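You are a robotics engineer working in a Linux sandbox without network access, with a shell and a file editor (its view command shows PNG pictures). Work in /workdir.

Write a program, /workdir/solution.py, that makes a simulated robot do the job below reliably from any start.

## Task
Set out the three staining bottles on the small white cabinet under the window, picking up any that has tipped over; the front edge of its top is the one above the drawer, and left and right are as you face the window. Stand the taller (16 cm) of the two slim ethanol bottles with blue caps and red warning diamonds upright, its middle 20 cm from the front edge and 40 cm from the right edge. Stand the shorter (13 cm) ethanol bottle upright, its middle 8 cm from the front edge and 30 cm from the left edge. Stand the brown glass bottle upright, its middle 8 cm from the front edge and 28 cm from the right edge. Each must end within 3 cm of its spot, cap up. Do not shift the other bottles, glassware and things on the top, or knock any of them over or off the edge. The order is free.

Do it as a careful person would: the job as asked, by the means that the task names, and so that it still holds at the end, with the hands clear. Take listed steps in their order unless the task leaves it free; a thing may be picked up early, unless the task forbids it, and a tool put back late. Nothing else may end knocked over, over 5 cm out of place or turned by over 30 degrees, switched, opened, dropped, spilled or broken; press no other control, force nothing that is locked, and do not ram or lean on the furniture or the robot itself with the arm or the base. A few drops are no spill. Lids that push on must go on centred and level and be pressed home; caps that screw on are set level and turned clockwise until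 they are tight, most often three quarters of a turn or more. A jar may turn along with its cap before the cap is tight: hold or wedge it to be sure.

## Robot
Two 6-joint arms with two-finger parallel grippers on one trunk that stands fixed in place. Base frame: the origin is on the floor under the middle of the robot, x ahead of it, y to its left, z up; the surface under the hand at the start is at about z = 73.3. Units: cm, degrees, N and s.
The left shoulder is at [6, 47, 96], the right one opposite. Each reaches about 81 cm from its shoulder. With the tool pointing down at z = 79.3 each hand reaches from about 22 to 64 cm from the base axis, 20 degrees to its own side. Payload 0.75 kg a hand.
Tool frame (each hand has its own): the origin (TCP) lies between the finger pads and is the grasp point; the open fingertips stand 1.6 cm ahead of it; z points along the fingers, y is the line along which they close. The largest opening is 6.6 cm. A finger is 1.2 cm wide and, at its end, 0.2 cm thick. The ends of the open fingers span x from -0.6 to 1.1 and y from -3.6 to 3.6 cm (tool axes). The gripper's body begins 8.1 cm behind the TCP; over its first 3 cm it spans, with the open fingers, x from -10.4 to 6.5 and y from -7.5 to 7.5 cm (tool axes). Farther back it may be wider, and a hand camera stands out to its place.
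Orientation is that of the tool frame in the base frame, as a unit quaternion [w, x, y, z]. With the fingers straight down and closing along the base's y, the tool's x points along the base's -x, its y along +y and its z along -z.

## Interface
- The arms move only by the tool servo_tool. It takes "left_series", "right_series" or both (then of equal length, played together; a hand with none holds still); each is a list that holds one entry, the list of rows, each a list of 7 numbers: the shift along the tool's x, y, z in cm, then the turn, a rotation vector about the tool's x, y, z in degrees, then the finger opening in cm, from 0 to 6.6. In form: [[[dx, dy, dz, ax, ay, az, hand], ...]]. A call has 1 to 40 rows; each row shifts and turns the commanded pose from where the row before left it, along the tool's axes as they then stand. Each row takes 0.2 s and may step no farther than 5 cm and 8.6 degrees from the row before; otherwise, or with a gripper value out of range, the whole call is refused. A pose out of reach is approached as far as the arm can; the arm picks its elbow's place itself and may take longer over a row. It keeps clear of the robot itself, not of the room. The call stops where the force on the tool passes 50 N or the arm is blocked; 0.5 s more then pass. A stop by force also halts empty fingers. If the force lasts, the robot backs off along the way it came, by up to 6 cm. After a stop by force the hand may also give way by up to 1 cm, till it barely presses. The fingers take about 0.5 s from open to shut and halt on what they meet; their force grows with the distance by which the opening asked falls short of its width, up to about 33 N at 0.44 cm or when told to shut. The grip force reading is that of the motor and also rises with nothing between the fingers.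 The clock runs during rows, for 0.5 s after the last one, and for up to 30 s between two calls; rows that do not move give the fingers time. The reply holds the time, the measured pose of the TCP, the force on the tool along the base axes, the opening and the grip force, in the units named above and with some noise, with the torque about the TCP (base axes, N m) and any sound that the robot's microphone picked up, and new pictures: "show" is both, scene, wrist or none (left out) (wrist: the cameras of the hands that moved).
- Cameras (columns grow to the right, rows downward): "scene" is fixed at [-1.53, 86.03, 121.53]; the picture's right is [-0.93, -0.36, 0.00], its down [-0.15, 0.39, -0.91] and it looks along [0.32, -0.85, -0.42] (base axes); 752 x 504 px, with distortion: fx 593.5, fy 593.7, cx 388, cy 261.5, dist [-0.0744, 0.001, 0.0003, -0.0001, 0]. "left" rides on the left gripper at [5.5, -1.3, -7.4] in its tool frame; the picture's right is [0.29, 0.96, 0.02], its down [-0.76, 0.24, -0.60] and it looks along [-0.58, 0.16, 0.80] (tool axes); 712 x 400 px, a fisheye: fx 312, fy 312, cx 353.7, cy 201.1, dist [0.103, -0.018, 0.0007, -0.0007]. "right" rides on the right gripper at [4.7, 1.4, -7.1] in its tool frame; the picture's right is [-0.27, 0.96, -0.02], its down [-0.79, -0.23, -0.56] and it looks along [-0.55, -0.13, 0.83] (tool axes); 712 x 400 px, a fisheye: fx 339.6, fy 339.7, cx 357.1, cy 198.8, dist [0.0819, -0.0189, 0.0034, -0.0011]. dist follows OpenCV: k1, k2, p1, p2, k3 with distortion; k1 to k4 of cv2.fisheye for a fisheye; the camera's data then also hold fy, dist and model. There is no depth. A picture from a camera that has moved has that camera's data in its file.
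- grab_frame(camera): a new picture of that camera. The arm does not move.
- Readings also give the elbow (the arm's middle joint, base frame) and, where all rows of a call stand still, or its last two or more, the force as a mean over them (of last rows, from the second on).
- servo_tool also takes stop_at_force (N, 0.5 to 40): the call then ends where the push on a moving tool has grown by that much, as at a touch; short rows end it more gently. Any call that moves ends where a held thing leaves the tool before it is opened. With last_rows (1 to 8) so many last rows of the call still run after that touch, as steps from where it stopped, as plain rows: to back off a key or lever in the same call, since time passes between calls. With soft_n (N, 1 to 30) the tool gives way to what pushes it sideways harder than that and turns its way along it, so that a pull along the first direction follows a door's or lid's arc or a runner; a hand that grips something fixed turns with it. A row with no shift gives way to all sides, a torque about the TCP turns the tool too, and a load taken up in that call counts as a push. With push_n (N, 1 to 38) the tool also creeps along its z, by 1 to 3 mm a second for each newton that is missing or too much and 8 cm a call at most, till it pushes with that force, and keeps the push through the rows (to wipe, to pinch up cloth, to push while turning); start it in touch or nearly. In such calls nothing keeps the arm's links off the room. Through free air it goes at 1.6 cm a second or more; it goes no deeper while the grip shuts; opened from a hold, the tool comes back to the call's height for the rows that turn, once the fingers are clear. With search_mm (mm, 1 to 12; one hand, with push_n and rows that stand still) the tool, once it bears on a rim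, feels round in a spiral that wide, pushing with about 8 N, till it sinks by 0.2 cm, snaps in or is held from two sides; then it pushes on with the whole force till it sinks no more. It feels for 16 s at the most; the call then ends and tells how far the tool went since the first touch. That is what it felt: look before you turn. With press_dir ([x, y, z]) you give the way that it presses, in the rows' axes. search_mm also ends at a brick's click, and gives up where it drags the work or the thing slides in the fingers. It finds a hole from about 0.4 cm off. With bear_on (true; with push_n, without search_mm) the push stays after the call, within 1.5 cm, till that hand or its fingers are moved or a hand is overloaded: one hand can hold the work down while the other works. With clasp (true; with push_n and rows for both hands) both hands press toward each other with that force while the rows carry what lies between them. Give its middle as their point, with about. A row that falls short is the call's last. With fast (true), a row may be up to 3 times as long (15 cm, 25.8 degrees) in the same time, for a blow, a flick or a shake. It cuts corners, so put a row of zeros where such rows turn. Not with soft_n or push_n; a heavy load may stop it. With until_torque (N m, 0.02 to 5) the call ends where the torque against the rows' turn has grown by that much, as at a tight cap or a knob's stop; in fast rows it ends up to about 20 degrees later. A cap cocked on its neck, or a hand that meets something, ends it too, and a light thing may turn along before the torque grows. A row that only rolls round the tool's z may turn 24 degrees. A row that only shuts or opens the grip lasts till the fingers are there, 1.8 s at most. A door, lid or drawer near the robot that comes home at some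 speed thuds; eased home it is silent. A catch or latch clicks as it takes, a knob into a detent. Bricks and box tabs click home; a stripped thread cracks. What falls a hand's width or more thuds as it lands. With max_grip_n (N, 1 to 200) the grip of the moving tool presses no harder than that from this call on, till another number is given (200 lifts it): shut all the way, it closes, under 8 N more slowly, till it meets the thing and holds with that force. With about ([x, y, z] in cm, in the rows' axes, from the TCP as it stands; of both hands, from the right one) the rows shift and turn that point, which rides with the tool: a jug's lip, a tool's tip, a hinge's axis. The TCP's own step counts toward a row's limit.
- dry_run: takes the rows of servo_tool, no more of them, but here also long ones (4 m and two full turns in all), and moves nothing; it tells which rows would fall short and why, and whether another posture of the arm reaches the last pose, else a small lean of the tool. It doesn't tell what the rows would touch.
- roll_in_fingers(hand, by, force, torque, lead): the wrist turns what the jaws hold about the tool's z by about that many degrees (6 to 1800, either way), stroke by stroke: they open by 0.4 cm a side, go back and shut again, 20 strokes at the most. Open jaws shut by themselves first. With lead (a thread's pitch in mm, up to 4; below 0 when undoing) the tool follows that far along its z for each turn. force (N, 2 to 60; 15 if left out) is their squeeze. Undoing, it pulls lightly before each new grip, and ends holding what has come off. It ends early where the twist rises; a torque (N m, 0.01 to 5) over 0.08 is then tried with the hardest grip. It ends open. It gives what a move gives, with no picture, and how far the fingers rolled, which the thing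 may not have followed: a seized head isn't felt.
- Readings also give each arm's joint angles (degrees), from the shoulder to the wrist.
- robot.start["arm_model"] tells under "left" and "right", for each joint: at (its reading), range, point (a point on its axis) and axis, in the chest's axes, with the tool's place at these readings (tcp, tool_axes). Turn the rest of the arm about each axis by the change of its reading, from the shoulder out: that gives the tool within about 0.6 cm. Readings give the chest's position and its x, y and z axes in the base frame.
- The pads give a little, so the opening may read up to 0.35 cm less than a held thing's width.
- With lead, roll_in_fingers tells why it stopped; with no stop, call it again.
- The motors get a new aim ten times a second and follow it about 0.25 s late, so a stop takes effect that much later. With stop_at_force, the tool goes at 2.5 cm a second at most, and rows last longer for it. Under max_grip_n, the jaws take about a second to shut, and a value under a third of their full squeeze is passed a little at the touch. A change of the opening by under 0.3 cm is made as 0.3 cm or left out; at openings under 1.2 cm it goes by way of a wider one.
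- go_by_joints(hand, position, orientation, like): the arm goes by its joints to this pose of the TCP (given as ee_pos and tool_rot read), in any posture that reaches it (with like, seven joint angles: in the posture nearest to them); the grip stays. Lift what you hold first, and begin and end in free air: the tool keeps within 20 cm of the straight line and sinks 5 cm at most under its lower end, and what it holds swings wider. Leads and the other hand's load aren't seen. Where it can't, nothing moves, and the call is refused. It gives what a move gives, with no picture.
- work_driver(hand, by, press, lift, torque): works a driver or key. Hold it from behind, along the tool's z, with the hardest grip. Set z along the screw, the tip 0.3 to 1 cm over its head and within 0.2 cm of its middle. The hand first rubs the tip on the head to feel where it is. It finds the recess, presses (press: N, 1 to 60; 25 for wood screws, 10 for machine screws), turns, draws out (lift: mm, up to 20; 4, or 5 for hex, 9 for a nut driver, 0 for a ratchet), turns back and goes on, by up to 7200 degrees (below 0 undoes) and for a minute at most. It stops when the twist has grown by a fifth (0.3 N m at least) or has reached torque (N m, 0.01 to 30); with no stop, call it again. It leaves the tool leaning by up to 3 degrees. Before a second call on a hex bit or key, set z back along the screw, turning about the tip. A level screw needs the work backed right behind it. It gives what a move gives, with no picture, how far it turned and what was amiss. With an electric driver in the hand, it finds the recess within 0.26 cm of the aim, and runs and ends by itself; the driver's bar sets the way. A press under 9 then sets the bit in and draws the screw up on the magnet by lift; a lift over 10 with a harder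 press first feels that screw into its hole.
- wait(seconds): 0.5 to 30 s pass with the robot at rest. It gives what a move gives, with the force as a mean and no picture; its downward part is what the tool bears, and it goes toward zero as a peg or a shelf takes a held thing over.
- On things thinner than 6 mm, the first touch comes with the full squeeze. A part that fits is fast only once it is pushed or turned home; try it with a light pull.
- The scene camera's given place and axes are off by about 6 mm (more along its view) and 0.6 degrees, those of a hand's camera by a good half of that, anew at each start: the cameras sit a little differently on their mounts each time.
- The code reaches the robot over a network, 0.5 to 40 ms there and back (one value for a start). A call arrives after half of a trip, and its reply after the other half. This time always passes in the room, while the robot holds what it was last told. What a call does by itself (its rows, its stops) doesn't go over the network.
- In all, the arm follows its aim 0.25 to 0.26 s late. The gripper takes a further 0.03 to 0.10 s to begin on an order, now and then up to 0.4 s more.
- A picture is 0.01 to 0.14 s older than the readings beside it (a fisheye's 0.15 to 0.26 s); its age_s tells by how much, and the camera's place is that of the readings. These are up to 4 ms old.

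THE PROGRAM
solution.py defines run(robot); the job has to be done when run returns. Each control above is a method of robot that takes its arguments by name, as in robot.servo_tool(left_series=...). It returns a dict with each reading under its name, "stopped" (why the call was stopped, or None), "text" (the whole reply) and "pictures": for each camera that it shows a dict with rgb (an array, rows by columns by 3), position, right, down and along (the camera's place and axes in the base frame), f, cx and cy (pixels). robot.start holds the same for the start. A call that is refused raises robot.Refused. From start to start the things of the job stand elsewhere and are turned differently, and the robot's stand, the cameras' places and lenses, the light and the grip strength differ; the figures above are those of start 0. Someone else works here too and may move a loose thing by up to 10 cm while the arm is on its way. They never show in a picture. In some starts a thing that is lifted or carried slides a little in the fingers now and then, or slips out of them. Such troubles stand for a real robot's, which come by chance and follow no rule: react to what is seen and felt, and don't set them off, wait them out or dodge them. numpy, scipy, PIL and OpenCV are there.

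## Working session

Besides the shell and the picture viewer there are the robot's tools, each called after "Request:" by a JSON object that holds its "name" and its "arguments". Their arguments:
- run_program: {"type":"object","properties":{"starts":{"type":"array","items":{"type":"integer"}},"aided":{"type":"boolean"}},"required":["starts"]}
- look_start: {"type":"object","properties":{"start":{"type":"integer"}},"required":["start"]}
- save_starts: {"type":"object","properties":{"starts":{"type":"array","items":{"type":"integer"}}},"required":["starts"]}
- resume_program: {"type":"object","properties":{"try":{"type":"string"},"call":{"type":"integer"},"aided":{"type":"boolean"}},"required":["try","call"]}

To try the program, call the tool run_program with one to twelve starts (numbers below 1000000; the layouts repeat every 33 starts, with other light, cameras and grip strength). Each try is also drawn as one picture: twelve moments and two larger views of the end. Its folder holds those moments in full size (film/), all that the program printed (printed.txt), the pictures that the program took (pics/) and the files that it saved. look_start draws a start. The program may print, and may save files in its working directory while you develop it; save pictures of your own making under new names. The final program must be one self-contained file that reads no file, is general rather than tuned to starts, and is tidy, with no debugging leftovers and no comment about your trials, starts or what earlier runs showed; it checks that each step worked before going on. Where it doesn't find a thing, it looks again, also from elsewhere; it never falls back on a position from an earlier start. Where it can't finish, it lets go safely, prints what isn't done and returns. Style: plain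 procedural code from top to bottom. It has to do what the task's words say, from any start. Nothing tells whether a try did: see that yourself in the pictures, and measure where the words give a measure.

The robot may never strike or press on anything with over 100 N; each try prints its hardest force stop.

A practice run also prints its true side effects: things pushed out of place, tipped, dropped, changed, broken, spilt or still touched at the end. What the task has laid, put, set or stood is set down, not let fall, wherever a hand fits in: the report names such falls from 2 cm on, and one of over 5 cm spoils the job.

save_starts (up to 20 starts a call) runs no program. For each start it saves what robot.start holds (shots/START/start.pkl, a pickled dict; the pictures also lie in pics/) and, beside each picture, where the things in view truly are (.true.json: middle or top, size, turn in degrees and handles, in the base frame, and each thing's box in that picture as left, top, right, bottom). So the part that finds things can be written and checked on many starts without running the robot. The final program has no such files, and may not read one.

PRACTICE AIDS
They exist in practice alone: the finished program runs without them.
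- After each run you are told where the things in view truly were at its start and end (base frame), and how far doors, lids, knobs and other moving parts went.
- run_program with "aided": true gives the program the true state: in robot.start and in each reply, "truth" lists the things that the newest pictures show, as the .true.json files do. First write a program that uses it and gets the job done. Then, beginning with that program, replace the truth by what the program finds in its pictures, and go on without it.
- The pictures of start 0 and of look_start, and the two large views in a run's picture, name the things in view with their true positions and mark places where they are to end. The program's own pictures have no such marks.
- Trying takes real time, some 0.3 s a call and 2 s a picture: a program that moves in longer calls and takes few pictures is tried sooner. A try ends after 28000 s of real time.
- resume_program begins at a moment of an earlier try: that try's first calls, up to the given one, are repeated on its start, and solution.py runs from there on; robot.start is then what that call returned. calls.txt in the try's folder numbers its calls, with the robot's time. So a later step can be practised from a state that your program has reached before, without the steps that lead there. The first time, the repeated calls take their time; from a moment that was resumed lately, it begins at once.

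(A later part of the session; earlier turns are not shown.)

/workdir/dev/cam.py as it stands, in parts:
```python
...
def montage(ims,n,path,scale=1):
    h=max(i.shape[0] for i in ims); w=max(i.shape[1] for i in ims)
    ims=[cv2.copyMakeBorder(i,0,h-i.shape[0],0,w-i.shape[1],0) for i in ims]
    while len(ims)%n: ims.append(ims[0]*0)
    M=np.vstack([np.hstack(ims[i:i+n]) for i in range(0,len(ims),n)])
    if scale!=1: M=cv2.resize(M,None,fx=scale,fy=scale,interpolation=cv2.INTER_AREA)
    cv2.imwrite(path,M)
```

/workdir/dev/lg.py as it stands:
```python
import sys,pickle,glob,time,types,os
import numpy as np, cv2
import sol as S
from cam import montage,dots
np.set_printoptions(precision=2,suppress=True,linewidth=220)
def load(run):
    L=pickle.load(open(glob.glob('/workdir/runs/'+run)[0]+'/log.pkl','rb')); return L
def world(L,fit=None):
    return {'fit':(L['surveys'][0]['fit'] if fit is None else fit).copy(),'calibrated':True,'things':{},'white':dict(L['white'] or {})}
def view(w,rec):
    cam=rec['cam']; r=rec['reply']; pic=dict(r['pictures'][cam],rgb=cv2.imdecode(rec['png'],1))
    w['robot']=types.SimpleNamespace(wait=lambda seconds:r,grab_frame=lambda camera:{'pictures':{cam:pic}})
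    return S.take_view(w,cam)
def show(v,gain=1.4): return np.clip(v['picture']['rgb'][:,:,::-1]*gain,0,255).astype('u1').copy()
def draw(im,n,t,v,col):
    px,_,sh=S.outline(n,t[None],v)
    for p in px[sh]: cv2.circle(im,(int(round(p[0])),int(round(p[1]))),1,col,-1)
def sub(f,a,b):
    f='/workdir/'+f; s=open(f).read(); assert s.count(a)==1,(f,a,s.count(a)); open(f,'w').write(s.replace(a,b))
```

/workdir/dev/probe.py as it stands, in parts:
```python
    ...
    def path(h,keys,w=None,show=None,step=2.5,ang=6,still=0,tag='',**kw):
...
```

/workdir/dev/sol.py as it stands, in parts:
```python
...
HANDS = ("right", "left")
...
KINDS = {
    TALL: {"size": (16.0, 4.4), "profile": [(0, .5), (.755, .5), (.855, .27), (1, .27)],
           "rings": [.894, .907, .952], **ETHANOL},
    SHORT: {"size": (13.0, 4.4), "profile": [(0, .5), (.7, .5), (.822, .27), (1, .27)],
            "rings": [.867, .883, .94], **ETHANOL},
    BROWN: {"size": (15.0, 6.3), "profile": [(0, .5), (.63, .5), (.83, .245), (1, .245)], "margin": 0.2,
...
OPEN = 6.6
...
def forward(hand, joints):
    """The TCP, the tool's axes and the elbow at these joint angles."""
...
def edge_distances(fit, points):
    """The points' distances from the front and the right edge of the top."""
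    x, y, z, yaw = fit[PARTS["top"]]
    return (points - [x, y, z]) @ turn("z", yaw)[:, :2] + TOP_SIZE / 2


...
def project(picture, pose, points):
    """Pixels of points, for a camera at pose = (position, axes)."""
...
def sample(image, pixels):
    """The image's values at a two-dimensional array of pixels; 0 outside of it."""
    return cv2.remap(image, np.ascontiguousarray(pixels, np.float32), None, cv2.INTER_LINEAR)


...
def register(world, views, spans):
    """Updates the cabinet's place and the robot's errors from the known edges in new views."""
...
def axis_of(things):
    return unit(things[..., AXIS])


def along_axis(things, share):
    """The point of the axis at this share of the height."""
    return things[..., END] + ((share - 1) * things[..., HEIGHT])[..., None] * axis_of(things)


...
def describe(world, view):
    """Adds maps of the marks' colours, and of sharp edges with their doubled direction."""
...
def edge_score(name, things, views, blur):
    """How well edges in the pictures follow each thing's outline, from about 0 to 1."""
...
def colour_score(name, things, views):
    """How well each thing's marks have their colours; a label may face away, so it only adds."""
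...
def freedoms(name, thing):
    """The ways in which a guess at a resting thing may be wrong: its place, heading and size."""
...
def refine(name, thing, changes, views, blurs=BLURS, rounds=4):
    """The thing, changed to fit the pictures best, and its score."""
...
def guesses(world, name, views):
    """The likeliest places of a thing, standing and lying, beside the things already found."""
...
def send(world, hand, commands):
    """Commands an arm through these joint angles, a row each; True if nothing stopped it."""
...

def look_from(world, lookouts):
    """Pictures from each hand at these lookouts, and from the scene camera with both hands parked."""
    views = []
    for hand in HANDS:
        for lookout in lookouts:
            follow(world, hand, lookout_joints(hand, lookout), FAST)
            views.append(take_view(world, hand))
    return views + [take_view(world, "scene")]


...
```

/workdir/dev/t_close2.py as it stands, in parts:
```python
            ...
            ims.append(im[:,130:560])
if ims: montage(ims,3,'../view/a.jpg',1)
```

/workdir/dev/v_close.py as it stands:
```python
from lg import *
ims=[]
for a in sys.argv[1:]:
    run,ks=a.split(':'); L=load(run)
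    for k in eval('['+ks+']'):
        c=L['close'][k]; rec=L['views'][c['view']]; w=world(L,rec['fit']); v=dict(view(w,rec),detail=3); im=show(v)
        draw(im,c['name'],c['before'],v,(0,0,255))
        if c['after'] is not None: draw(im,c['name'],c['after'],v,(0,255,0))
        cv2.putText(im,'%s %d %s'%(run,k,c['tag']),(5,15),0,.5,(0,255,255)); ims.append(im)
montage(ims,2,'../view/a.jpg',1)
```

View /workdir/runs/009_start32/film.png

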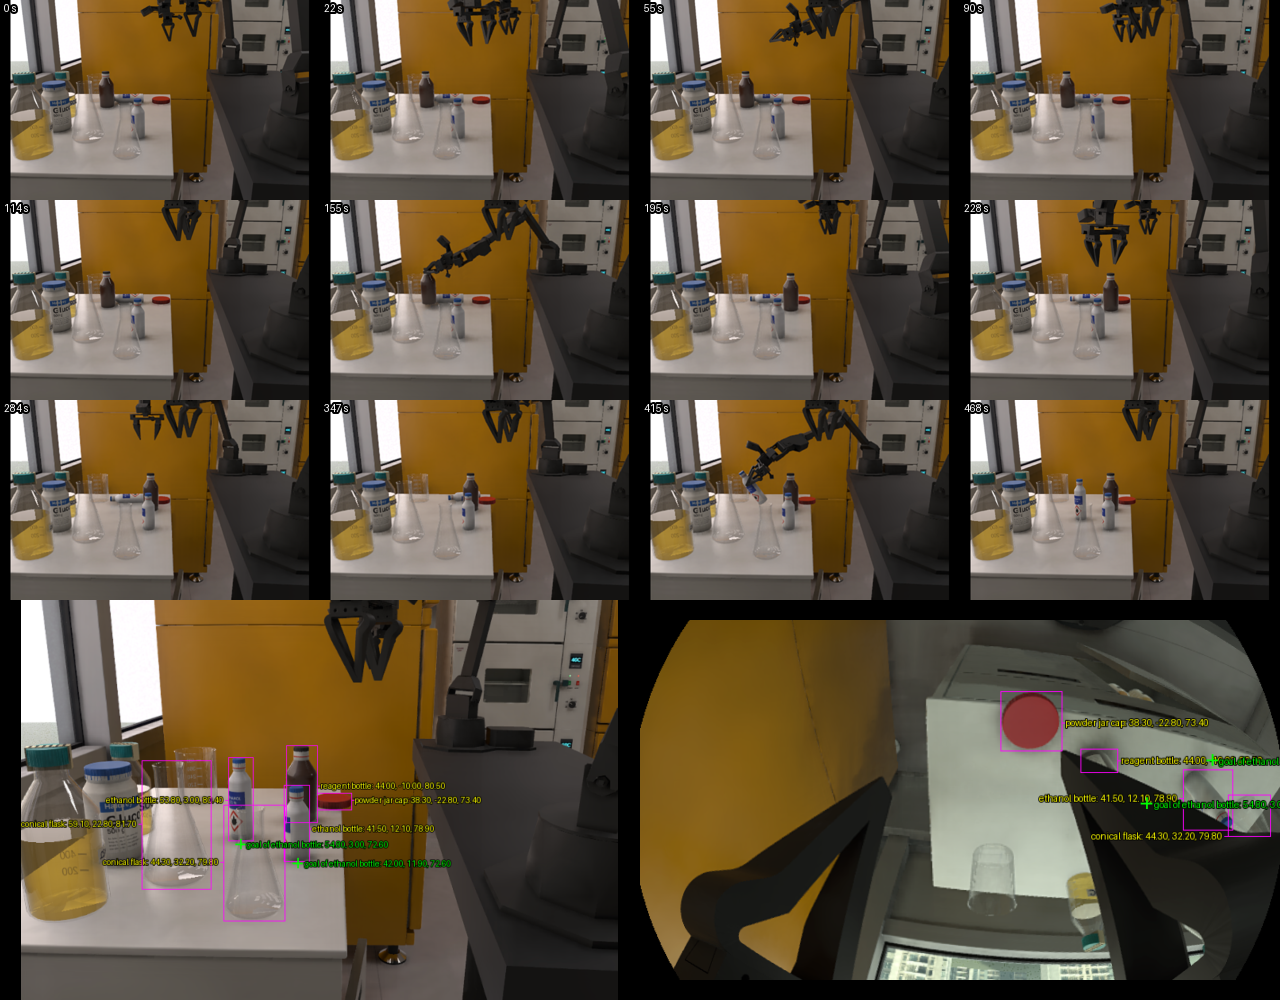

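```bash
cd /workdir; grep -B2 stopped runs/009_start32/trace.txt | cut -c1-260; sed -n '/ 404\./,$p;/ 403.9 ->/,$p' runs/009_start32/trace.txt | head -5 | cut -c1-150; cd dev; cat > v_surv.py <<'EOF'
from lg import *
run=sys.argv[1]; L=load(run); ims=[]
for k,s in enumerate(L['surveys']): print(k,{n[:7]:S.edge_distances(s['fit'],S.along_axis(t,.5)).round(1).tolist() for n,t in s['things'].items() if n in sys.argv[3:]})
for k in eval(sys.argv[2]):
    rec=L['views'][k]; s=L['surveys'][rec['survey']-(rec['tag']!='look_from')]; w=world(L,s['fit']); v=view(w,rec); im=show(v,1.3)
    for n,t in s['things'].items(): draw(im,n,t,v,(0,255,0))
    cv2.putText(im,'%d %s s%d t=%.0f'%(k,rec['tag'],rec['survey'],rec['reply']['clock']),(5,15),0,.5,(0,255,255)); ims.append(im[:400,:712])
montage(ims,2,'../view/a.jpg',.9)
EOF
export OMP_NUM_THREADS=1; python - <<'EOF'
from lg import *
L=load('009_start32'); print([(i,r['tag'][:6]+r['cam'][0],round(r['reply']['clock'])) for i,r in enumerate(L['views']) if r['reply']['clock']>320 and r['reply']['clock']<425])
EOF
```

```text
  67.2 -> take_hold [0.02 0.27 0.35]
  70.5 move_bottle/carry r z 15.58 err [-0.23  0.03 -1.61] lead [ 0.  -4.5  0.5 -0.7 -0.2  0.3] w 3.0 
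  71.8 carry/settle r z 15.44 err [-0.25  0.06 -1.75] lead [0. 0. 0. 0. 0. 0.] w 3.0 stopped in row 3 (right hand): the force on the tool passed its limit at 50 N (the readings are from after the stop); the commanded pose is now the measured one
 403.9 -> take_hold [0.23 0.16 0.05]
 406.6 move_bottle/carry r z 4.24 err [-0.1  -0.05  0.07] lead [-0.1 -1.7 -0.1 -0.   0.4  0.1] w 3.94 
 419.9 move_bottle/carry r z 12.96 err [ 0.2  -0.2   0.47] lead [ 0.5  1.1 -1.   0.5  0.5  0.1] w 3.94 
 419.9 -> carry True
 420.9 CLOSE straighten tall ethanol bottle ('end', [-0.06, -0.08, 0.02], 'axis', [-3.1, -1.1, -0.1]) [0.47 0.47 0.47 0.47]
[(50, 'thingss', 328), (51, 'thingsl', 329), (52, 'look_cr', 332), (53, 'look_cr', 337), (54, 'look_fr', 348), (55, 'look_fr', 351), (56, 'look_fr', 355), (57, 'look_fr', 359), (58, 'look_fl', 363), (59, 'look_fl', 366), (60, 'look_fl', 369), (61, 'look_fl', 373), (62, 'look_fs', 374), (63, 'thingss', 391), (64, 'thingsl', 392), (65, 'look_cr', 395), (66, 'look_cr', 400), (67, 'look_cr', 421)]
```

```bash
cd /workdir/dev; export OMP_NUM_THREADS=1; python v_surv.py 009_start32 '[0,1,2,52,53,55]' lid 'tall ethanol bottle' beaker
```

```text
0 {'lid': [4.6, 15.5], 'tall et': [13.1, 16.9], 'beaker': [34.6, 14.2]}
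1 {'lid': [4.6, 15.5], 'tall et': [15.7, 17.0], 'beaker': [34.7, 14.3]}
2 {'lid': [4.6, 15.5], 'tall et': [20.6, 17.5], 'beaker': [34.6, 14.3]}
3 {'lid': [4.6, 15.5], 'tall et': [20.7, 17.5], 'beaker': [34.6, 14.3]}
4 {'lid': [1.9, 16.1], 'tall et': [12.9, 13.3], 'beaker': [34.7, 14.3]}
5 {'lid': [1.9, 16.0], 'tall et': [19.5, 40.4], 'beaker': [34.6, 14.4]}
```

View /workdir/view/a.jpg

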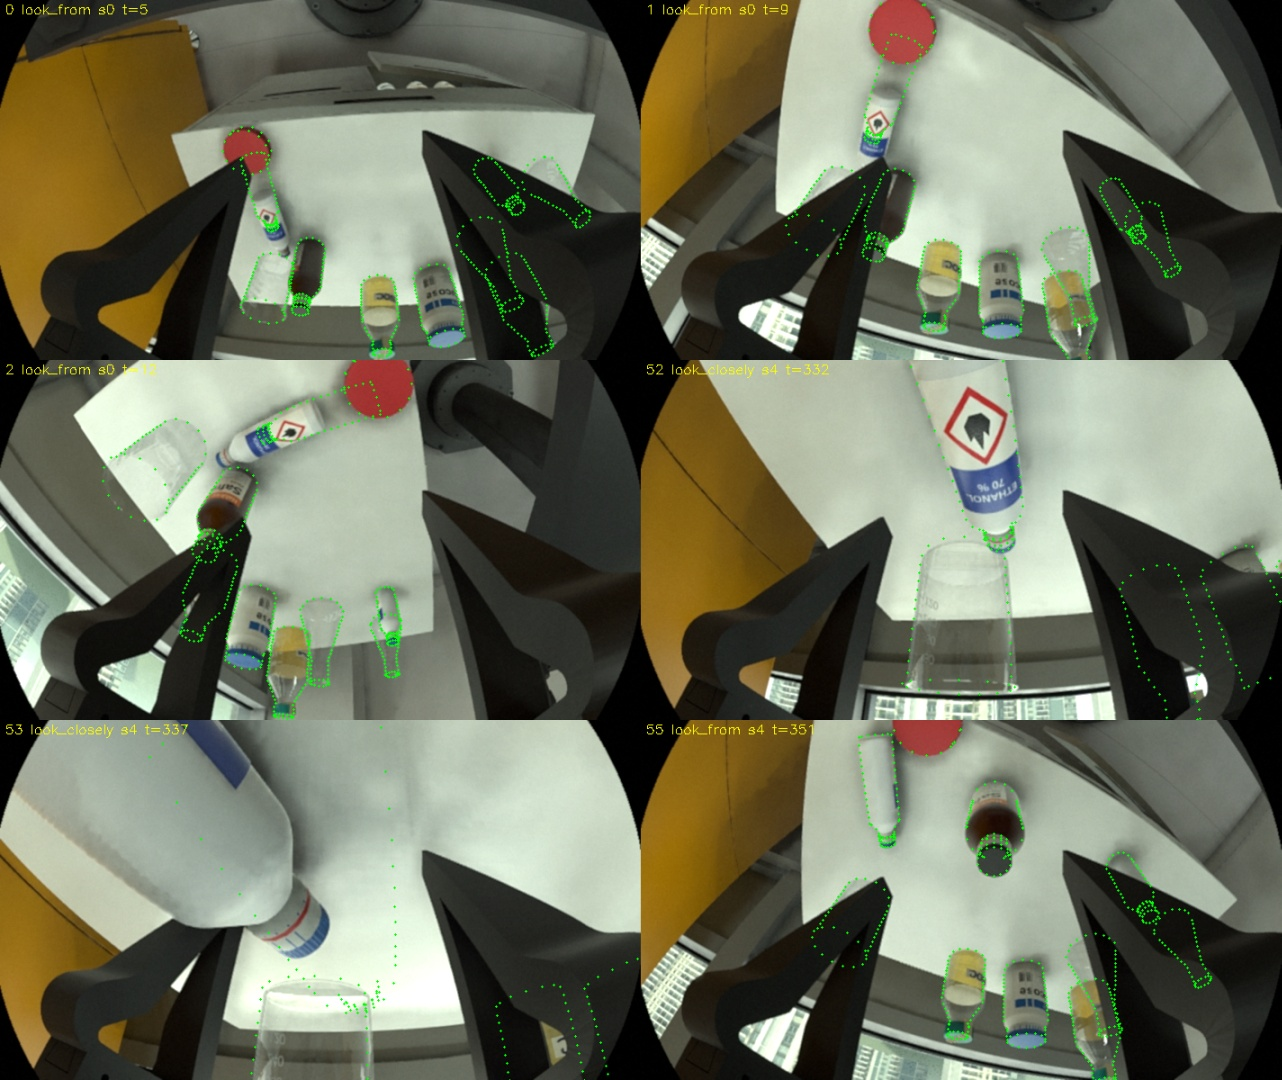

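```bash
cd /workdir/dev; export OMP_NUM_THREADS=1; python - <<'EOF'
from lg import *
L=load('009_start32')
for c in L['calls']:
    t=c['reply']['clock']; h=c['hand']
    if 58<t<75 or 140<t<162: print('%.0f'%t,c['tag'][-9:],'read',c['read'][:3],'lead',(c['cmd']-c['read']).round(1),'F',c['reply'][h+'_wrist_force'])
print()
for r in sorted(glob.glob('../runs/00[89]*')):
    L=load(os.path.basename(r)); o=[]
    for i,c in enumerate(L['calls']):
        if c['tag']=='move_bottle/carry' and 'carry' not in L['calls'][i-1]['tag'] and c['load']>4:
            h=c['hand']; print(r[-8:],'q3 %.0f'%c['read'][2],'lead',(c['cmd']-c['read']).round(1)[1:3],'zerr %.2f'%(S.forward(h,c['true'])[0]-S.forward(h,c['aim'])[0])[2],'F',c['reply'][h+'_wrist_force'],end=' ')
    F=[(np.linalg.norm(c['reply'][c['hand']+'_wrist_force']).round(),c['tag'][-9:],c['read'][2]) for c in L['calls']]; print(sorted(F)[-1])
EOF
```

```text
58 take_hold read [49.  38.4 83.2] lead [-0.1  0.7 -0.6 -0.4 -0.1  0.1] F [-10.8, -10.7, 3.2]
62 take_hold read [44.3 51.4 69.6] lead [-0.2  0.6 -0.3 -0.6 -0.   0.4] F [-13.8, -11.2, 5.8]
65 take_hold read [44.3 52.  69. ] lead [-0.3  0.4  0.1 -0.9  0.1  1.1] F [-12.3, -12.6, 6.8]
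70 tle/carry read [44.3 51.1 69.4] lead [ 0.  -4.5  0.5 -0.7 -0.2  0.3] F [23.8, 23.3, -20.4]
72 ry/settle read [44.3 51.2 69.6] lead [0. 0. 0. 0. 0. 0.] F [4.1, 3.6, -0.4]
73 /set_down read [44.3 51.2 69.6] lead [ 0.   0.5 -0.3 -0.7  0.1  0.7] F [-5.8, -5.4, 0.6]
74 /set_down read [44.3 51.3 69.5] lead [ 0.   0.9 -0.3 -1.1  0.2  1.2] F [-13.5, -14.8, 5.0]
75 /set_down read [44.3 51.5 69.3] lead [-0.   1.1 -0.3 -0.8  0.2  1. ] F [-12.1, -10.9, 6.2]
140 take_hold read [49.1 37.6 84.7] lead [-0.1  1.1 -0.6  0.3 -0.4 -0.2] F [-11.0, -11.0, 4.2]
145 take_hold read [44.4 50.1 71.8] lead [-0.   1.  -0.2 -0.4 -0.2  0.7] F [-14.6, -11.8, 5.1]
146 ld/settle read [44.4 50.2 72.2] lead [0.3 1.  0.3 0.1 0.4 0.2] F [2.1, 0.2, 4.5]
148 take_hold read [44.1 51.  71.3] lead [-0.1  0.9 -0.4  0.2 -0.2  0.1] F [-12.4, -11.3, 4.3]
149 ld/settle read [44.1 51.  71. ] lead [ 0.3  0.2 -0.2 -0.4 -0.3  0.6] F [-10.4, -9.4, 1.3]
155 tle/carry read [44.3 48.5 72.1] lead [ 0.2 -2.7 -0.4 -0.5 -0.1  0.4] F [8.5, 8.1, -15.2]
156 ry/settle read [44.1 48.5 71.7] lead [-0.1  0.5 -0.8 -0.5  0.2  0.2] F [-14.4, -13.3, 1.9]
157 ry/settle read [44.1 48.9 71.3] lead [ 0.3  0.5 -0.8 -0.6  0.2 -0. ] F [-14.5, -13.2, 2.6]
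161 tle/carry read [67.4 39.3 92.1] lead [ 0.3 -2.1 -0.3  0.5  0.3 -0.2] F [8.0, 16.4, -14.8]

8_start0 q3 76 lead [-3.1  0.5] zerr -0.12 F [15.9, 17.2, -13.8] (np.float64(29.0), 'take_hold', np.float64(65.9))
8_start5 q3 77 lead [-3.1  0.6] zerr -0.31 F [13.6, 12.3, -13.9] (np.float64(28.0), 'ry/settle', np.float64(77.3))
9_start1 q3 86 lead [-2.6  0.2] zerr 0.06 F [8.7, 9.5, -5.0] (np.float64(36.0), '/set_down', np.float64(91.2))
_start13 q3 67 lead [-3.1  0.6] zerr -0.14 F [16.0, 21.6, -14.5] (np.float64(31.0), 'tle/carry', np.float64(66.7))
_start14 q3 92 lead [-2.6 -0.6] zerr -0.46 F [0.8, -0.3, -12.7] (np.float64(24.0), 'look_from', np.float64(54.9))
_start32 q3 69 lead [-4.5  0.5] zerr -1.61 F [23.8, 23.3, -20.4] _start32 q3 72 lead [-2.7 -0.4] zerr -0.22 F [8.5, 8.1, -15.2] (np.float64(39.0), 'tle/carry', np.float64(69.4))
_start34 q3 84 lead [-2.6 -0.5] zerr -0.14 F [2.9, 4.2, -13.7] (np.float64(30.0), 'take_hold', np.float64(64.2))
_start46 q3 68 lead [-3.   0.1] zerr -0.20 F [13.3, 17.0, -12.5] (np.float64(34.0), 'take_hold', np.float64(45.5))
```

```bash
cd /workdir/dev; export OMP_NUM_THREADS=1; cat > sumr.py <<'EOF'
from lg import *
import re
for r in sorted(glob.glob('../runs/'+sys.argv[1]+'*')):
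    L=load(os.path.basename(r)); o=[]
    for i,c in enumerate(L['calls']):
        h=c['hand']; e=S.forward(h,c['true'])[0]-S.forward(h,c['aim'])[0]
        if np.linalg.norm(e)>(.8 if 'look' not in c['tag'] else 1.5) or c['reply']['stopped']: o.append('%.0f %s %s%s'%(c['reply']['clock'],c['tag'][-9:],e.round(1).tolist(),' STOP '+c['reply']['stopped'][30:70] if c['reply']['stopped'] else ''))
    for k,c in enumerate(L['close']):
        t=L['views'][c['view']]['reply']['clock']
        if c['after'] is None: o.append('%.0f close%d %s %s NONE'%(t,k,c['tag'][:4],c['name'][:5])); continue
        d=c['after'][:3]-c['before'][:3]; a=np.degrees(np.arccos(min(1,S.axis_of(c['after'])@S.axis_of(c['before']))))
        if np.linalg.norm(d)>.8 or a>5: o.append('%.0f close%d %s %s %s %.0fdeg'%(t,k,c['tag'][:4],c['name'][:5],d.round(1).tolist(),a))
    for k,(a,b) in enumerate(zip(L['surveys'],L['surveys'][1:])):
        for n in S.KINDS:
            if n not in a['things']: o.append('s%d no %s'%(k,n))
            elif n in b['things'] and not (k<len(L['moves']) and L['moves'][k]['name']==n):
                d=np.linalg.norm(S.along_axis(a['things'][n],.5)-S.along_axis(b['things'][n],.5))
                if d>.45: o.append('s%d>%d %s %.1f'%(k,k+1,n[:11],d))
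    T=open(r+'/trace.txt').read()
    o+=[' '.join(l.split()) for l in T.split('\n') if re.search(r'-> \w+ (False|None)',l)]
    print(os.path.basename(r),'settles',T.count('/settle'),'views',len(L['views']),' | '.join(o))
EOF
python sumr.py 009
```

```text
009_start1 settles 11 views 64 80 en/settle [0.1, 0.2, 1.0] | 81 en/settle [0.2, 0.2, 1.0] | 82 en/settle [0.2, 0.2, 1.0] | 83 en/settle [0.2, 0.2, 0.9] | 78 close2 stra brown NONE | 363 close10 stra tall  [0.1, -0.2, 0.1] 5deg
009_start13 settles 7 views 51 74 close2 stra tall  [-0.7, -0.6, 0.2] 7deg
009_start14 settles 12 views 51 
009_start32 settles 24 views 77 70 tle/carry [-0.2, 0.0, -1.6] | 72 ry/settle [-0.2, 0.1, -1.8] STOP  the force on the tool passed its limit  | 236 ld/settle [-0.2, 0.3, -1.0] | 242 take_hold [0.4, -0.4, 0.7] | 271 /withdraw [0.2, -0.1, -0.8] | 365 look_from [0.2, 0.2, -1.5] | 337 close9 take tall  NONE | s0>1 tall ethano 2.6 | s1>2 tall ethano 5.0 | s1>2 small media 0.5 | s2>3 small media 0.5 | s3>4 lid 2.7 | s3>4 small media 0.5 | 71.8 -> carry False | 337.1 -> take_hold None
009_start34 settles 20 views 51 180 close5 stra tall  [-0.1, -0.2, -0.0] 5deg
009_start46 settles 16 views 65 277 close8 stra tall  [0.3, 0.6, 0.6] 6deg
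```

```bash
cd /workdir/dev; export OMP_NUM_THREADS=1; sed -n '/^  5[0-9]\./,/^  9[0-9]\./p' ../runs/009_start1/trace.txt | cut -c1-150 | sed 's/move_bottle.//'; python v_close.py 009_start1:1,2 009_start13:2 009_start46:8
```

```text
  56.3 take_hold r z 31.30 err [0.14 0.16 0.06] lead [ 0.1  0.2  0.2 -0.4 -0.5  0.2] w 6.6 
  58.5 -> things_stayed True
  60.6 take_hold r z 22.06 err [ 0.14 -0.13 -0.18] lead [ 0.1  0.5 -0.7  0.4  0.1 -0.3] w 6.6 
  61.6 CLOSE take_hold brown bottle ('end', [-0.11, -0.09, 0.19], 'axis', [0.3, 0.2, -0.0]) [0.25 0.25 0.39 0.39]
  64.8 take_hold r z 15.43 err [0.03 0.14 0.03] lead [-0.2  0.5 -0.2 -0.4 -0.1  0.4] w 6.6 
  65.9 CLOSE take_hold brown bottle ('end', [-0.07, 0.02, -0.09], 'axis', [-0.4, -0.2, 0.0]) [0.49 0.49 0.49 0.49]
  67.5 take_hold r z 15.29 err [ 0.09  0.08 -0.02] lead [ 0.1  0.4  0.6  0.2  0.2 -0.1] w 6.6 
  68.6 opening 3.4 w 3.41 F 0.1 z 15.25 
  69.8 opening 0.0 w 2.88 F 27.9 z 15.25 
  69.8 -> take_hold [-0.18 -0.07  0.1 ]
  72.7 carry r z 17.17 err [-0.08  0.1   0.06] lead [ 0.1 -2.6  0.2 -0.2 -0.   0.1] w 2.85 
  76.9 carry r z 17.24 err [0.19 0.03 0.24] lead [ 0.4  0.2 -0.1  0.4 -0.   0.3] w 2.85 
  76.9 -> carry True
  77.9 CLOSE straighten brown bottle none [0.1  0.15 0.15 0.14]
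  79.7 straighten/settle r z 17.14 err [0.13 0.16 0.95] lead [ 0.3  1.   0.6  1.  -0.7  1. ] w 2.85 
  80.7 straighten/settle r z 17.15 err [0.19 0.19 0.96] lead [ 0.2  1.7  0.7  2.  -1.2  1. ] w 2.85 
  81.6 straighten/settle r z 17.15 err [0.19 0.19 0.96] lead [ 0.   2.5  0.8  3.1 -1.6  0.4] w 2.85 
  82.6 straighten/settle r z 17.07 err [0.25 0.21 0.87] lead [-0.   3.2  0.9  4.1 -1.7  0. ] w 2.85 
  82.6 -> straighten True
  83.5 set_down r z 17.00 err [ 0.05 -0.01  0.33] lead [ 0.1  3.6  0.9  3.1 -1.7  0.5] w 2.85 
  84.5 set_down r z 17.00 err [0.19 0.12 0.4 ] lead [ 0.2  3.9  0.9  2.9 -1.6  0.4] w 2.82 
  85.4 set_down r z 16.82 err [0.12 0.1  0.22] lead [ 0.2  3.9  1.   2.9 -1.8  0.4] w 2.85 
  86.4 set_down r z 16.42 err [ 0.19  0.09 -0.  ] lead [ 0.3  3.6  1.1  2.8 -1.8  0.4] w 2.67 
  87.3 set_down r z 16.44 err [0.12 0.2  0.42] lead [ 0.3  3.9  0.9  2.8 -1.7  0.5] w 2.67 
  88.3 set_down r z 16.26 err [0.12 0.16 0.22] lead [ 0.3  3.9  0.7  2.8 -1.8  0.6] w 2.67 
  89.2 set_down r z 16.15 err [0.18 0.35 0.29] lead [ 0.3  3.7  1.1  2.8 -1.9  0.8] w 2.67 
  90.2 set_down r z 16.10 err [0.15 0.31 0.35] lead [ 0.3  3.7  1.1  2.7 -1.9  1. ] w 2.64 
```

View /workdir/view/a.jpg

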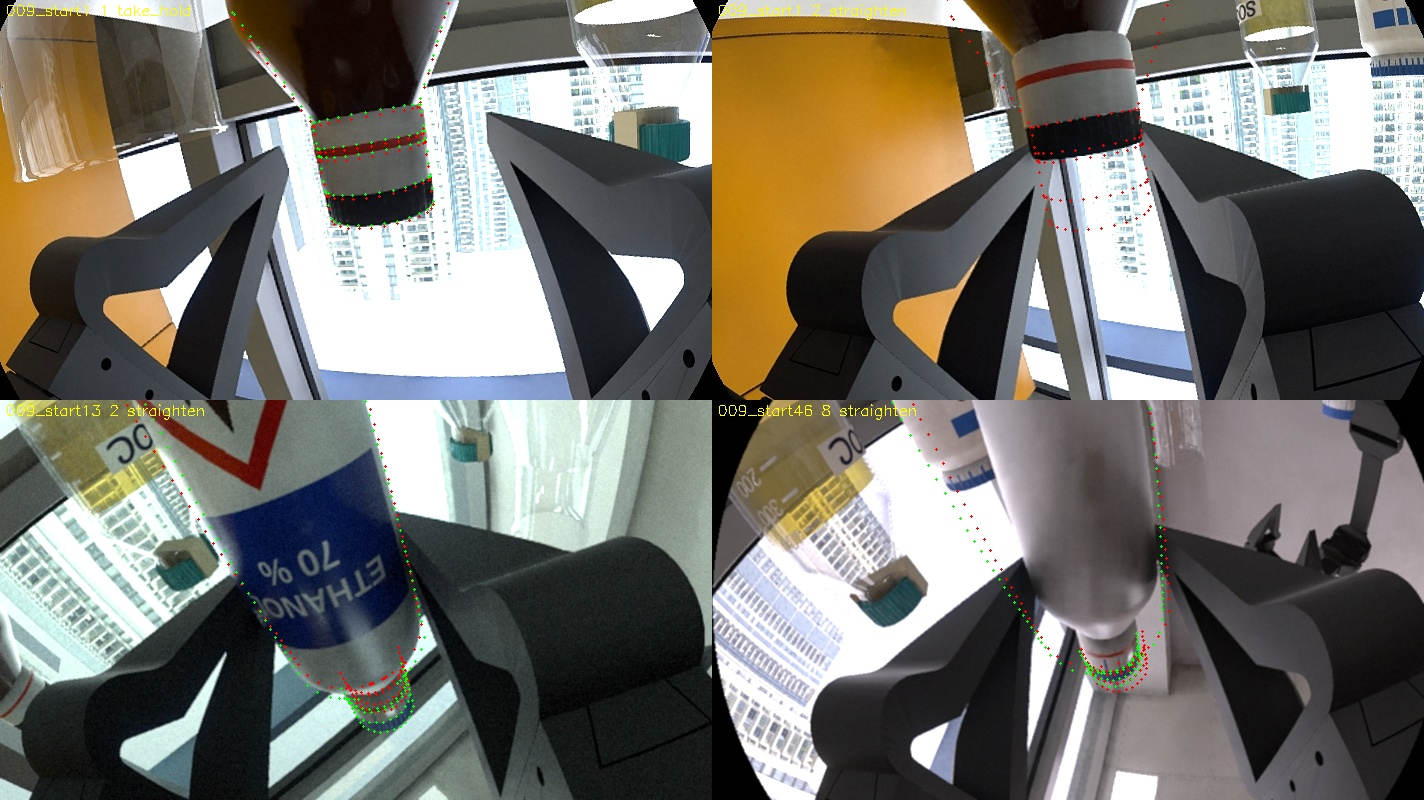

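```bash
cd /workdir/dev; export OMP_NUM_THREADS=1; cat >> lg.py <<'EOF'
def survey_views(L,k):
    w=world(L,L['surveys'][k]['fit']); V=[view(w,r) for r in L['views'] if r['tag']=='look_from' and r['survey']==k]
    w['information']=np.eye(46)*1e6; S.register(w,V,(6,4))
    for v in V: S.describe(w,v)
    return w,V
EOF
python - <<'EOF'
from lg import *
L=load('009_start32'); w,V=survey_views(L,0); n=S.TALL
w['things']={k:t for k,t in L['surveys'][0]['things'].items() if 'eth' not in k and S.KINDS[k]['marks']}
def rep(tag,t): print(tag,S.edge_distances(w['fit'],S.along_axis(t,.5)),t[3:],[S.edge_score(n,t[None],V,b)[0].round(2) for b in S.BLURS],S.colour_score(n,t[None],V))
rep('true',L['surveys'][2]['things'][n]); rep('got',L['surveys'][0]['things'][n])
for g in S.guesses(w,n,V): rep('g',g); rep('  r',S.refine(n,g,S.freedoms(n,g),V,rounds=2)[0])
t=L['surveys'][2]['things'][n]
ims=[]
for v in V:
    p=S.project(v['picture'],v['pose'],S.along_axis(t,.975)); print(v['camera'],p,S.sample(v['free'],p[None,None]),S.sample(v['colours']['blue'],p[None,None]),S.sample(v['picture']['rgb'],p[None,None]),w['white'][v['camera']])
    im=cv2.getRectSubPix(show(v,1.3),(60,60),tuple(map(float,p))); m=cv2.getRectSubPix(v['colours']['blue'],(60,60),tuple(map(float,p)))
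    ims.append(cv2.resize(np.vstack([im,np.dstack([m*255]*3).astype('u1')]),None,fx=2.5,fy=2.5))
montage(ims,9,'../view/a.jpg',1)
EOF
```

```text
true [20.65 17.5 ] [ 0.98  0.18  0.   15.71  4.28] [np.float64(0.38), np.float64(0.3), np.float64(0.27)] [0.22]
got [13.13 16.95] [ 1.    0.1   0.   15.46  4.27] [np.float64(0.23), np.float64(0.17), np.float64(0.13)] [0.31]
g [10.4 58.1] [ 0.    0.    0.94 15.04  4.14] [np.float64(0.25), np.float64(0.16), np.float64(0.08)] [0.28]
  r [10.77 57.93] [ 0.    0.    0.94 14.61  4.01] [np.float64(0.31), np.float64(0.26), np.float64(0.21)] [0.3]
g [34.7 50.9] [ 0.    0.    1.06 16.96  4.66] [np.float64(0.13), np.float64(0.06), np.float64(0.03)] [0.32]
  r [36.76 50.6 ] [ 0.    0.    1.06 17.35  4.79] [np.float64(0.25), np.float64(0.15), np.float64(0.11)] [0.37]
g [44.6 51.8] [ 0.    0.    0.94 15.04  4.14] [np.float64(0.1), np.float64(0.09), np.float64(0.06)] [0.28]
  r [44.36 51.73] [ 0.    0.    0.94 14.81  4.11] [np.float64(0.12), np.float64(0.09), np.float64(0.07)] [0.29]
g [15.01 17.13] [ 0.99  0.14  0.   16.    4.4 ] [np.float64(0.26), np.float64(0.19), np.float64(0.13)] [0.31]
  r [16.45 17.07] [ 0.99  0.13  0.   15.33  4.18] [np.float64(0.3), np.float64(0.23), np.float64(0.18)] [0.2]
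g [12.33 17.35] [ 1.   0.   0.  16.   4.4] [np.float64(0.22), np.float64(0.16), np.float64(0.11)] [0.31]
  r [12.78 16.98] [ 1.    0.06  0.   15.94  4.38] [np.float64(0.23), np.float64(0.17), np.float64(0.13)] [0.31]
g [13.71 19.52] [ 0.96 -0.28  0.   16.    4.4 ] [np.float64(0.15), np.float64(0.08), np.float64(0.05)] [0.32]
  r [12.77 17.35] [ 1.03 -0.04  0.   16.02  4.4 ] [np.float64(0.21), np.float64(0.15), np.float64(0.11)] [0.31]
right [316.47 280.85] [[1.]] [[0.]] [[[82 83 77]]] [145.02 155.17 140.39]
right [251.44 195.1 ] [[0.]] [[0.]] [[[22 23 23]]] [145.02 155.17 140.39]
right [246.36 109.78] [[1.]] [[0.63]] [[[125 134 127]]] [145.02 155.17 140.39]
right [389.76 264.23] [[1.]] [[0.]] [[[121 115 103]]] [145.02 155.17 140.39]
left [199.8  247.88] [[0.]] [[0.]] [[[19 17 17]]] [208.33 201.78 205.14]
left [273.54 261.41] [[1.]] [[0.]] [[[84 84 95]]] [208.33 201.78 205.14]
left [384.56 292.14] [[1.]] [[0.]] [[[62 52 51]]] [208.33 201.78 205.14]
left [157.35 232.61] [[0.]] [[0.]] [[[25 25 25]]] [208.33 201.78 205.14]
scene [252.91 248.67] [[1.]] [[0.]] [[[55 44 39]]] [163.42 147.56 138.64]
```

View /workdir/view/a.jpg

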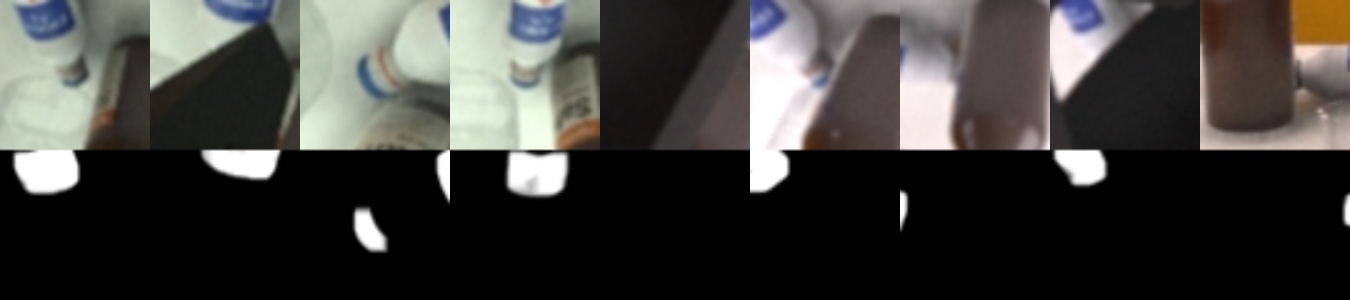

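```bash
cd /workdir; awk '{print}' runs/009_start32/calls.txt | grep -n -E "33[0-7]\.[0-9]" | cut -c1-200 | head; cd dev; python - <<'EOF'
from lg import *
L=load('009_start32')
for c in L['calls']:
    t=c['reply']['clock']; h=c['hand']
    if 325<t<341: print('%.0f'%t,c['tag'][-9:],'cmd',c['cmd'].round(2).tolist(),'F',c['reply'][h+'_wrist_force'],S.forward(h,c['true'])[0],S.forward(h,c['true'])[1][:,2])
EOF
```

```text
207:207 331.0 s servo_tool
208:208 332.1 s wait
209:209 332.1 s grab_frame
210:210 335.1 s servo_tool
211:211 336.1 s servo_tool
212:212 337.1 s wait
213:213 337.1 s grab_frame
327 take_hold cmd [32.28, 26.2, 81.25, -8.55, 58.85, 28.59] F [-13.7, -8.3, -0.5] [ 50.65 -22.12  92.99] [ 0.22  0.05 -0.97]
331 take_hold cmd [32.18, 38.74, 78.83, -9.05, 48.8, 29.31] F [-14.3, -8.2, 2.3] [ 53.49 -20.59  83.56] [ 0.23  0.06 -0.97]
335 take_hold cmd [31.76, 49.84, 75.42, -9.56, 41.29, 29.49] F [-13.0, -8.5, 5.7] [ 54.96 -20.44  75.27] [ 0.23  0.05 -0.97]
336 ld/settle cmd [32.1, 49.84, 76.26, -9.06, 41.18, 29.24] F [3.8, 1.6, 5.1] [ 54.83 -20.28  75.18] [ 0.22  0.05 -0.97]
340 /withdraw cmd [32.1, 40.8, 74.74, -8.47, 48.77, 27.85] F [1.5, 1.3, -9.0] [ 54.76 -20.06  81.36] [ 0.22  0.06 -0.97]
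```

```bash
cd /workdir; cat dev/sol.py > solution.py; cat >> solution.py <<'EOF'


def run(robot):
    world = {"robot": robot, "reply": robot.wait(seconds=0.5), "opening": dict.fromkeys(HANDS, OPEN)}
    a, b = np.array([32.18, 38.74, 78.83, -9.05, 48.8, 29.31]), np.array([31.76, 49.84, 75.42, -9.56, 41.29, 29.49])
    world["command"] = {"right": a}
    for q in np.linspace(a, b, 9):
        send(world, "right", [q])
        r = robot.grab_frame(camera="scene")
        print(world["reply"]["right_ee_pos"][2], [(t["centre"][:2]) for t in r["truth"] if t["name"] == "powder jar cap" or t["name"] == "ethanol bottle" and t["size"][2] > 14.5])
EOF
```

```text
(no output)
```

Request:
{"name": "resume_program", "arguments": {"try": "009_start32", "call": 209, "aided": true}}

```text
start 32: the program ran to its end; ended at 340 s after 19 calls; force stops 1, the hardest at 50 N; side effects: dropper2 is still touched; picture: runs/010_start32/film.png
truly, at the start (base frame, cm): ethanol bottle middle [56.9, -19.8, 74.7], turned -79.0 degrees; window cabinet top top [59.8, 3.4, 72.6], turned -85.0 degrees; ethanol bottle middle [43.6, 19.7, 78.9], turned 100.0 degrees; reagent bottle middle [64.3, -12.9, 80.5], turned 10.0 degrees; powder jar cap middle [41.1, -23.1, 73.4], turned -142.0 degrees; conical flask middle [44.3, 32.2, 79.8], turned -85.0 degrees; glass beaker middle [71.2, -21.7, 78.9], turned -42.0 degrees; conical flask middle [59.1, 22.8, 81.7], turned -80.0 degrees
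truly, at the end (base frame, cm): ethanol bottle middle [50.2, -24.8, 75.4], turned 93.0 degrees; window cabinet top top [59.8, 3.4, 72.6], turned -85.0 degrees; ethanol bottle middle [41.5, 12.1, 78.9], turned 97.0 degrees; reagent bottle middle [44.0, -10.0, 80.5], turned -1.0 degrees; glass beaker middle [71.2, -21.7, 78.9], turned -42.0 degrees; powder jar cap middle [38.3, -22.8, 73.4], turned -148.0 degrees; window cabinet drawer middle [50.2, 2.6, 56.9], slid to 0.0 (shut 0.0, open 38.0); media bottle middle [76.2, 2.9, 81.5], turned -103.0 degrees; conical flask middle [44.3, 32.2, 79.8], turned -85.0 degrees; powder jar middle [72.8, 15.6, 80.8], turned -100.0 degrees; conical flask middle [59.1, 22.8, 81.7], turned -80.0 degrees
truly, parts that move: window cabinet drawer slides from 0 (shut) to 380 (open) mm: 0 at the start, 0 to 0 on the way, 0 at the end
83.37 [[56.9, -19.8], [41.1, -23.1]]
82.36 [[56.9, -19.8], [41.1, -23.1]]
81.31 [[52.5, -23.6], [40.3, -23.1]]
80.29 [[50.2, -24.7], [38.3, -22.8]]
79.28 [[50.2, -24.7], [38.3, -22.8]]
78.22 [[50.2, -24.7], [38.3, -22.8]]
77.79 [[50.4, -24.8], [38.3, -22.8]]
76.89 [[49.9, -25.0], [38.3, -22.8]]
76.87 [[50.2, -24.8], [38.3, -22.8]]
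```

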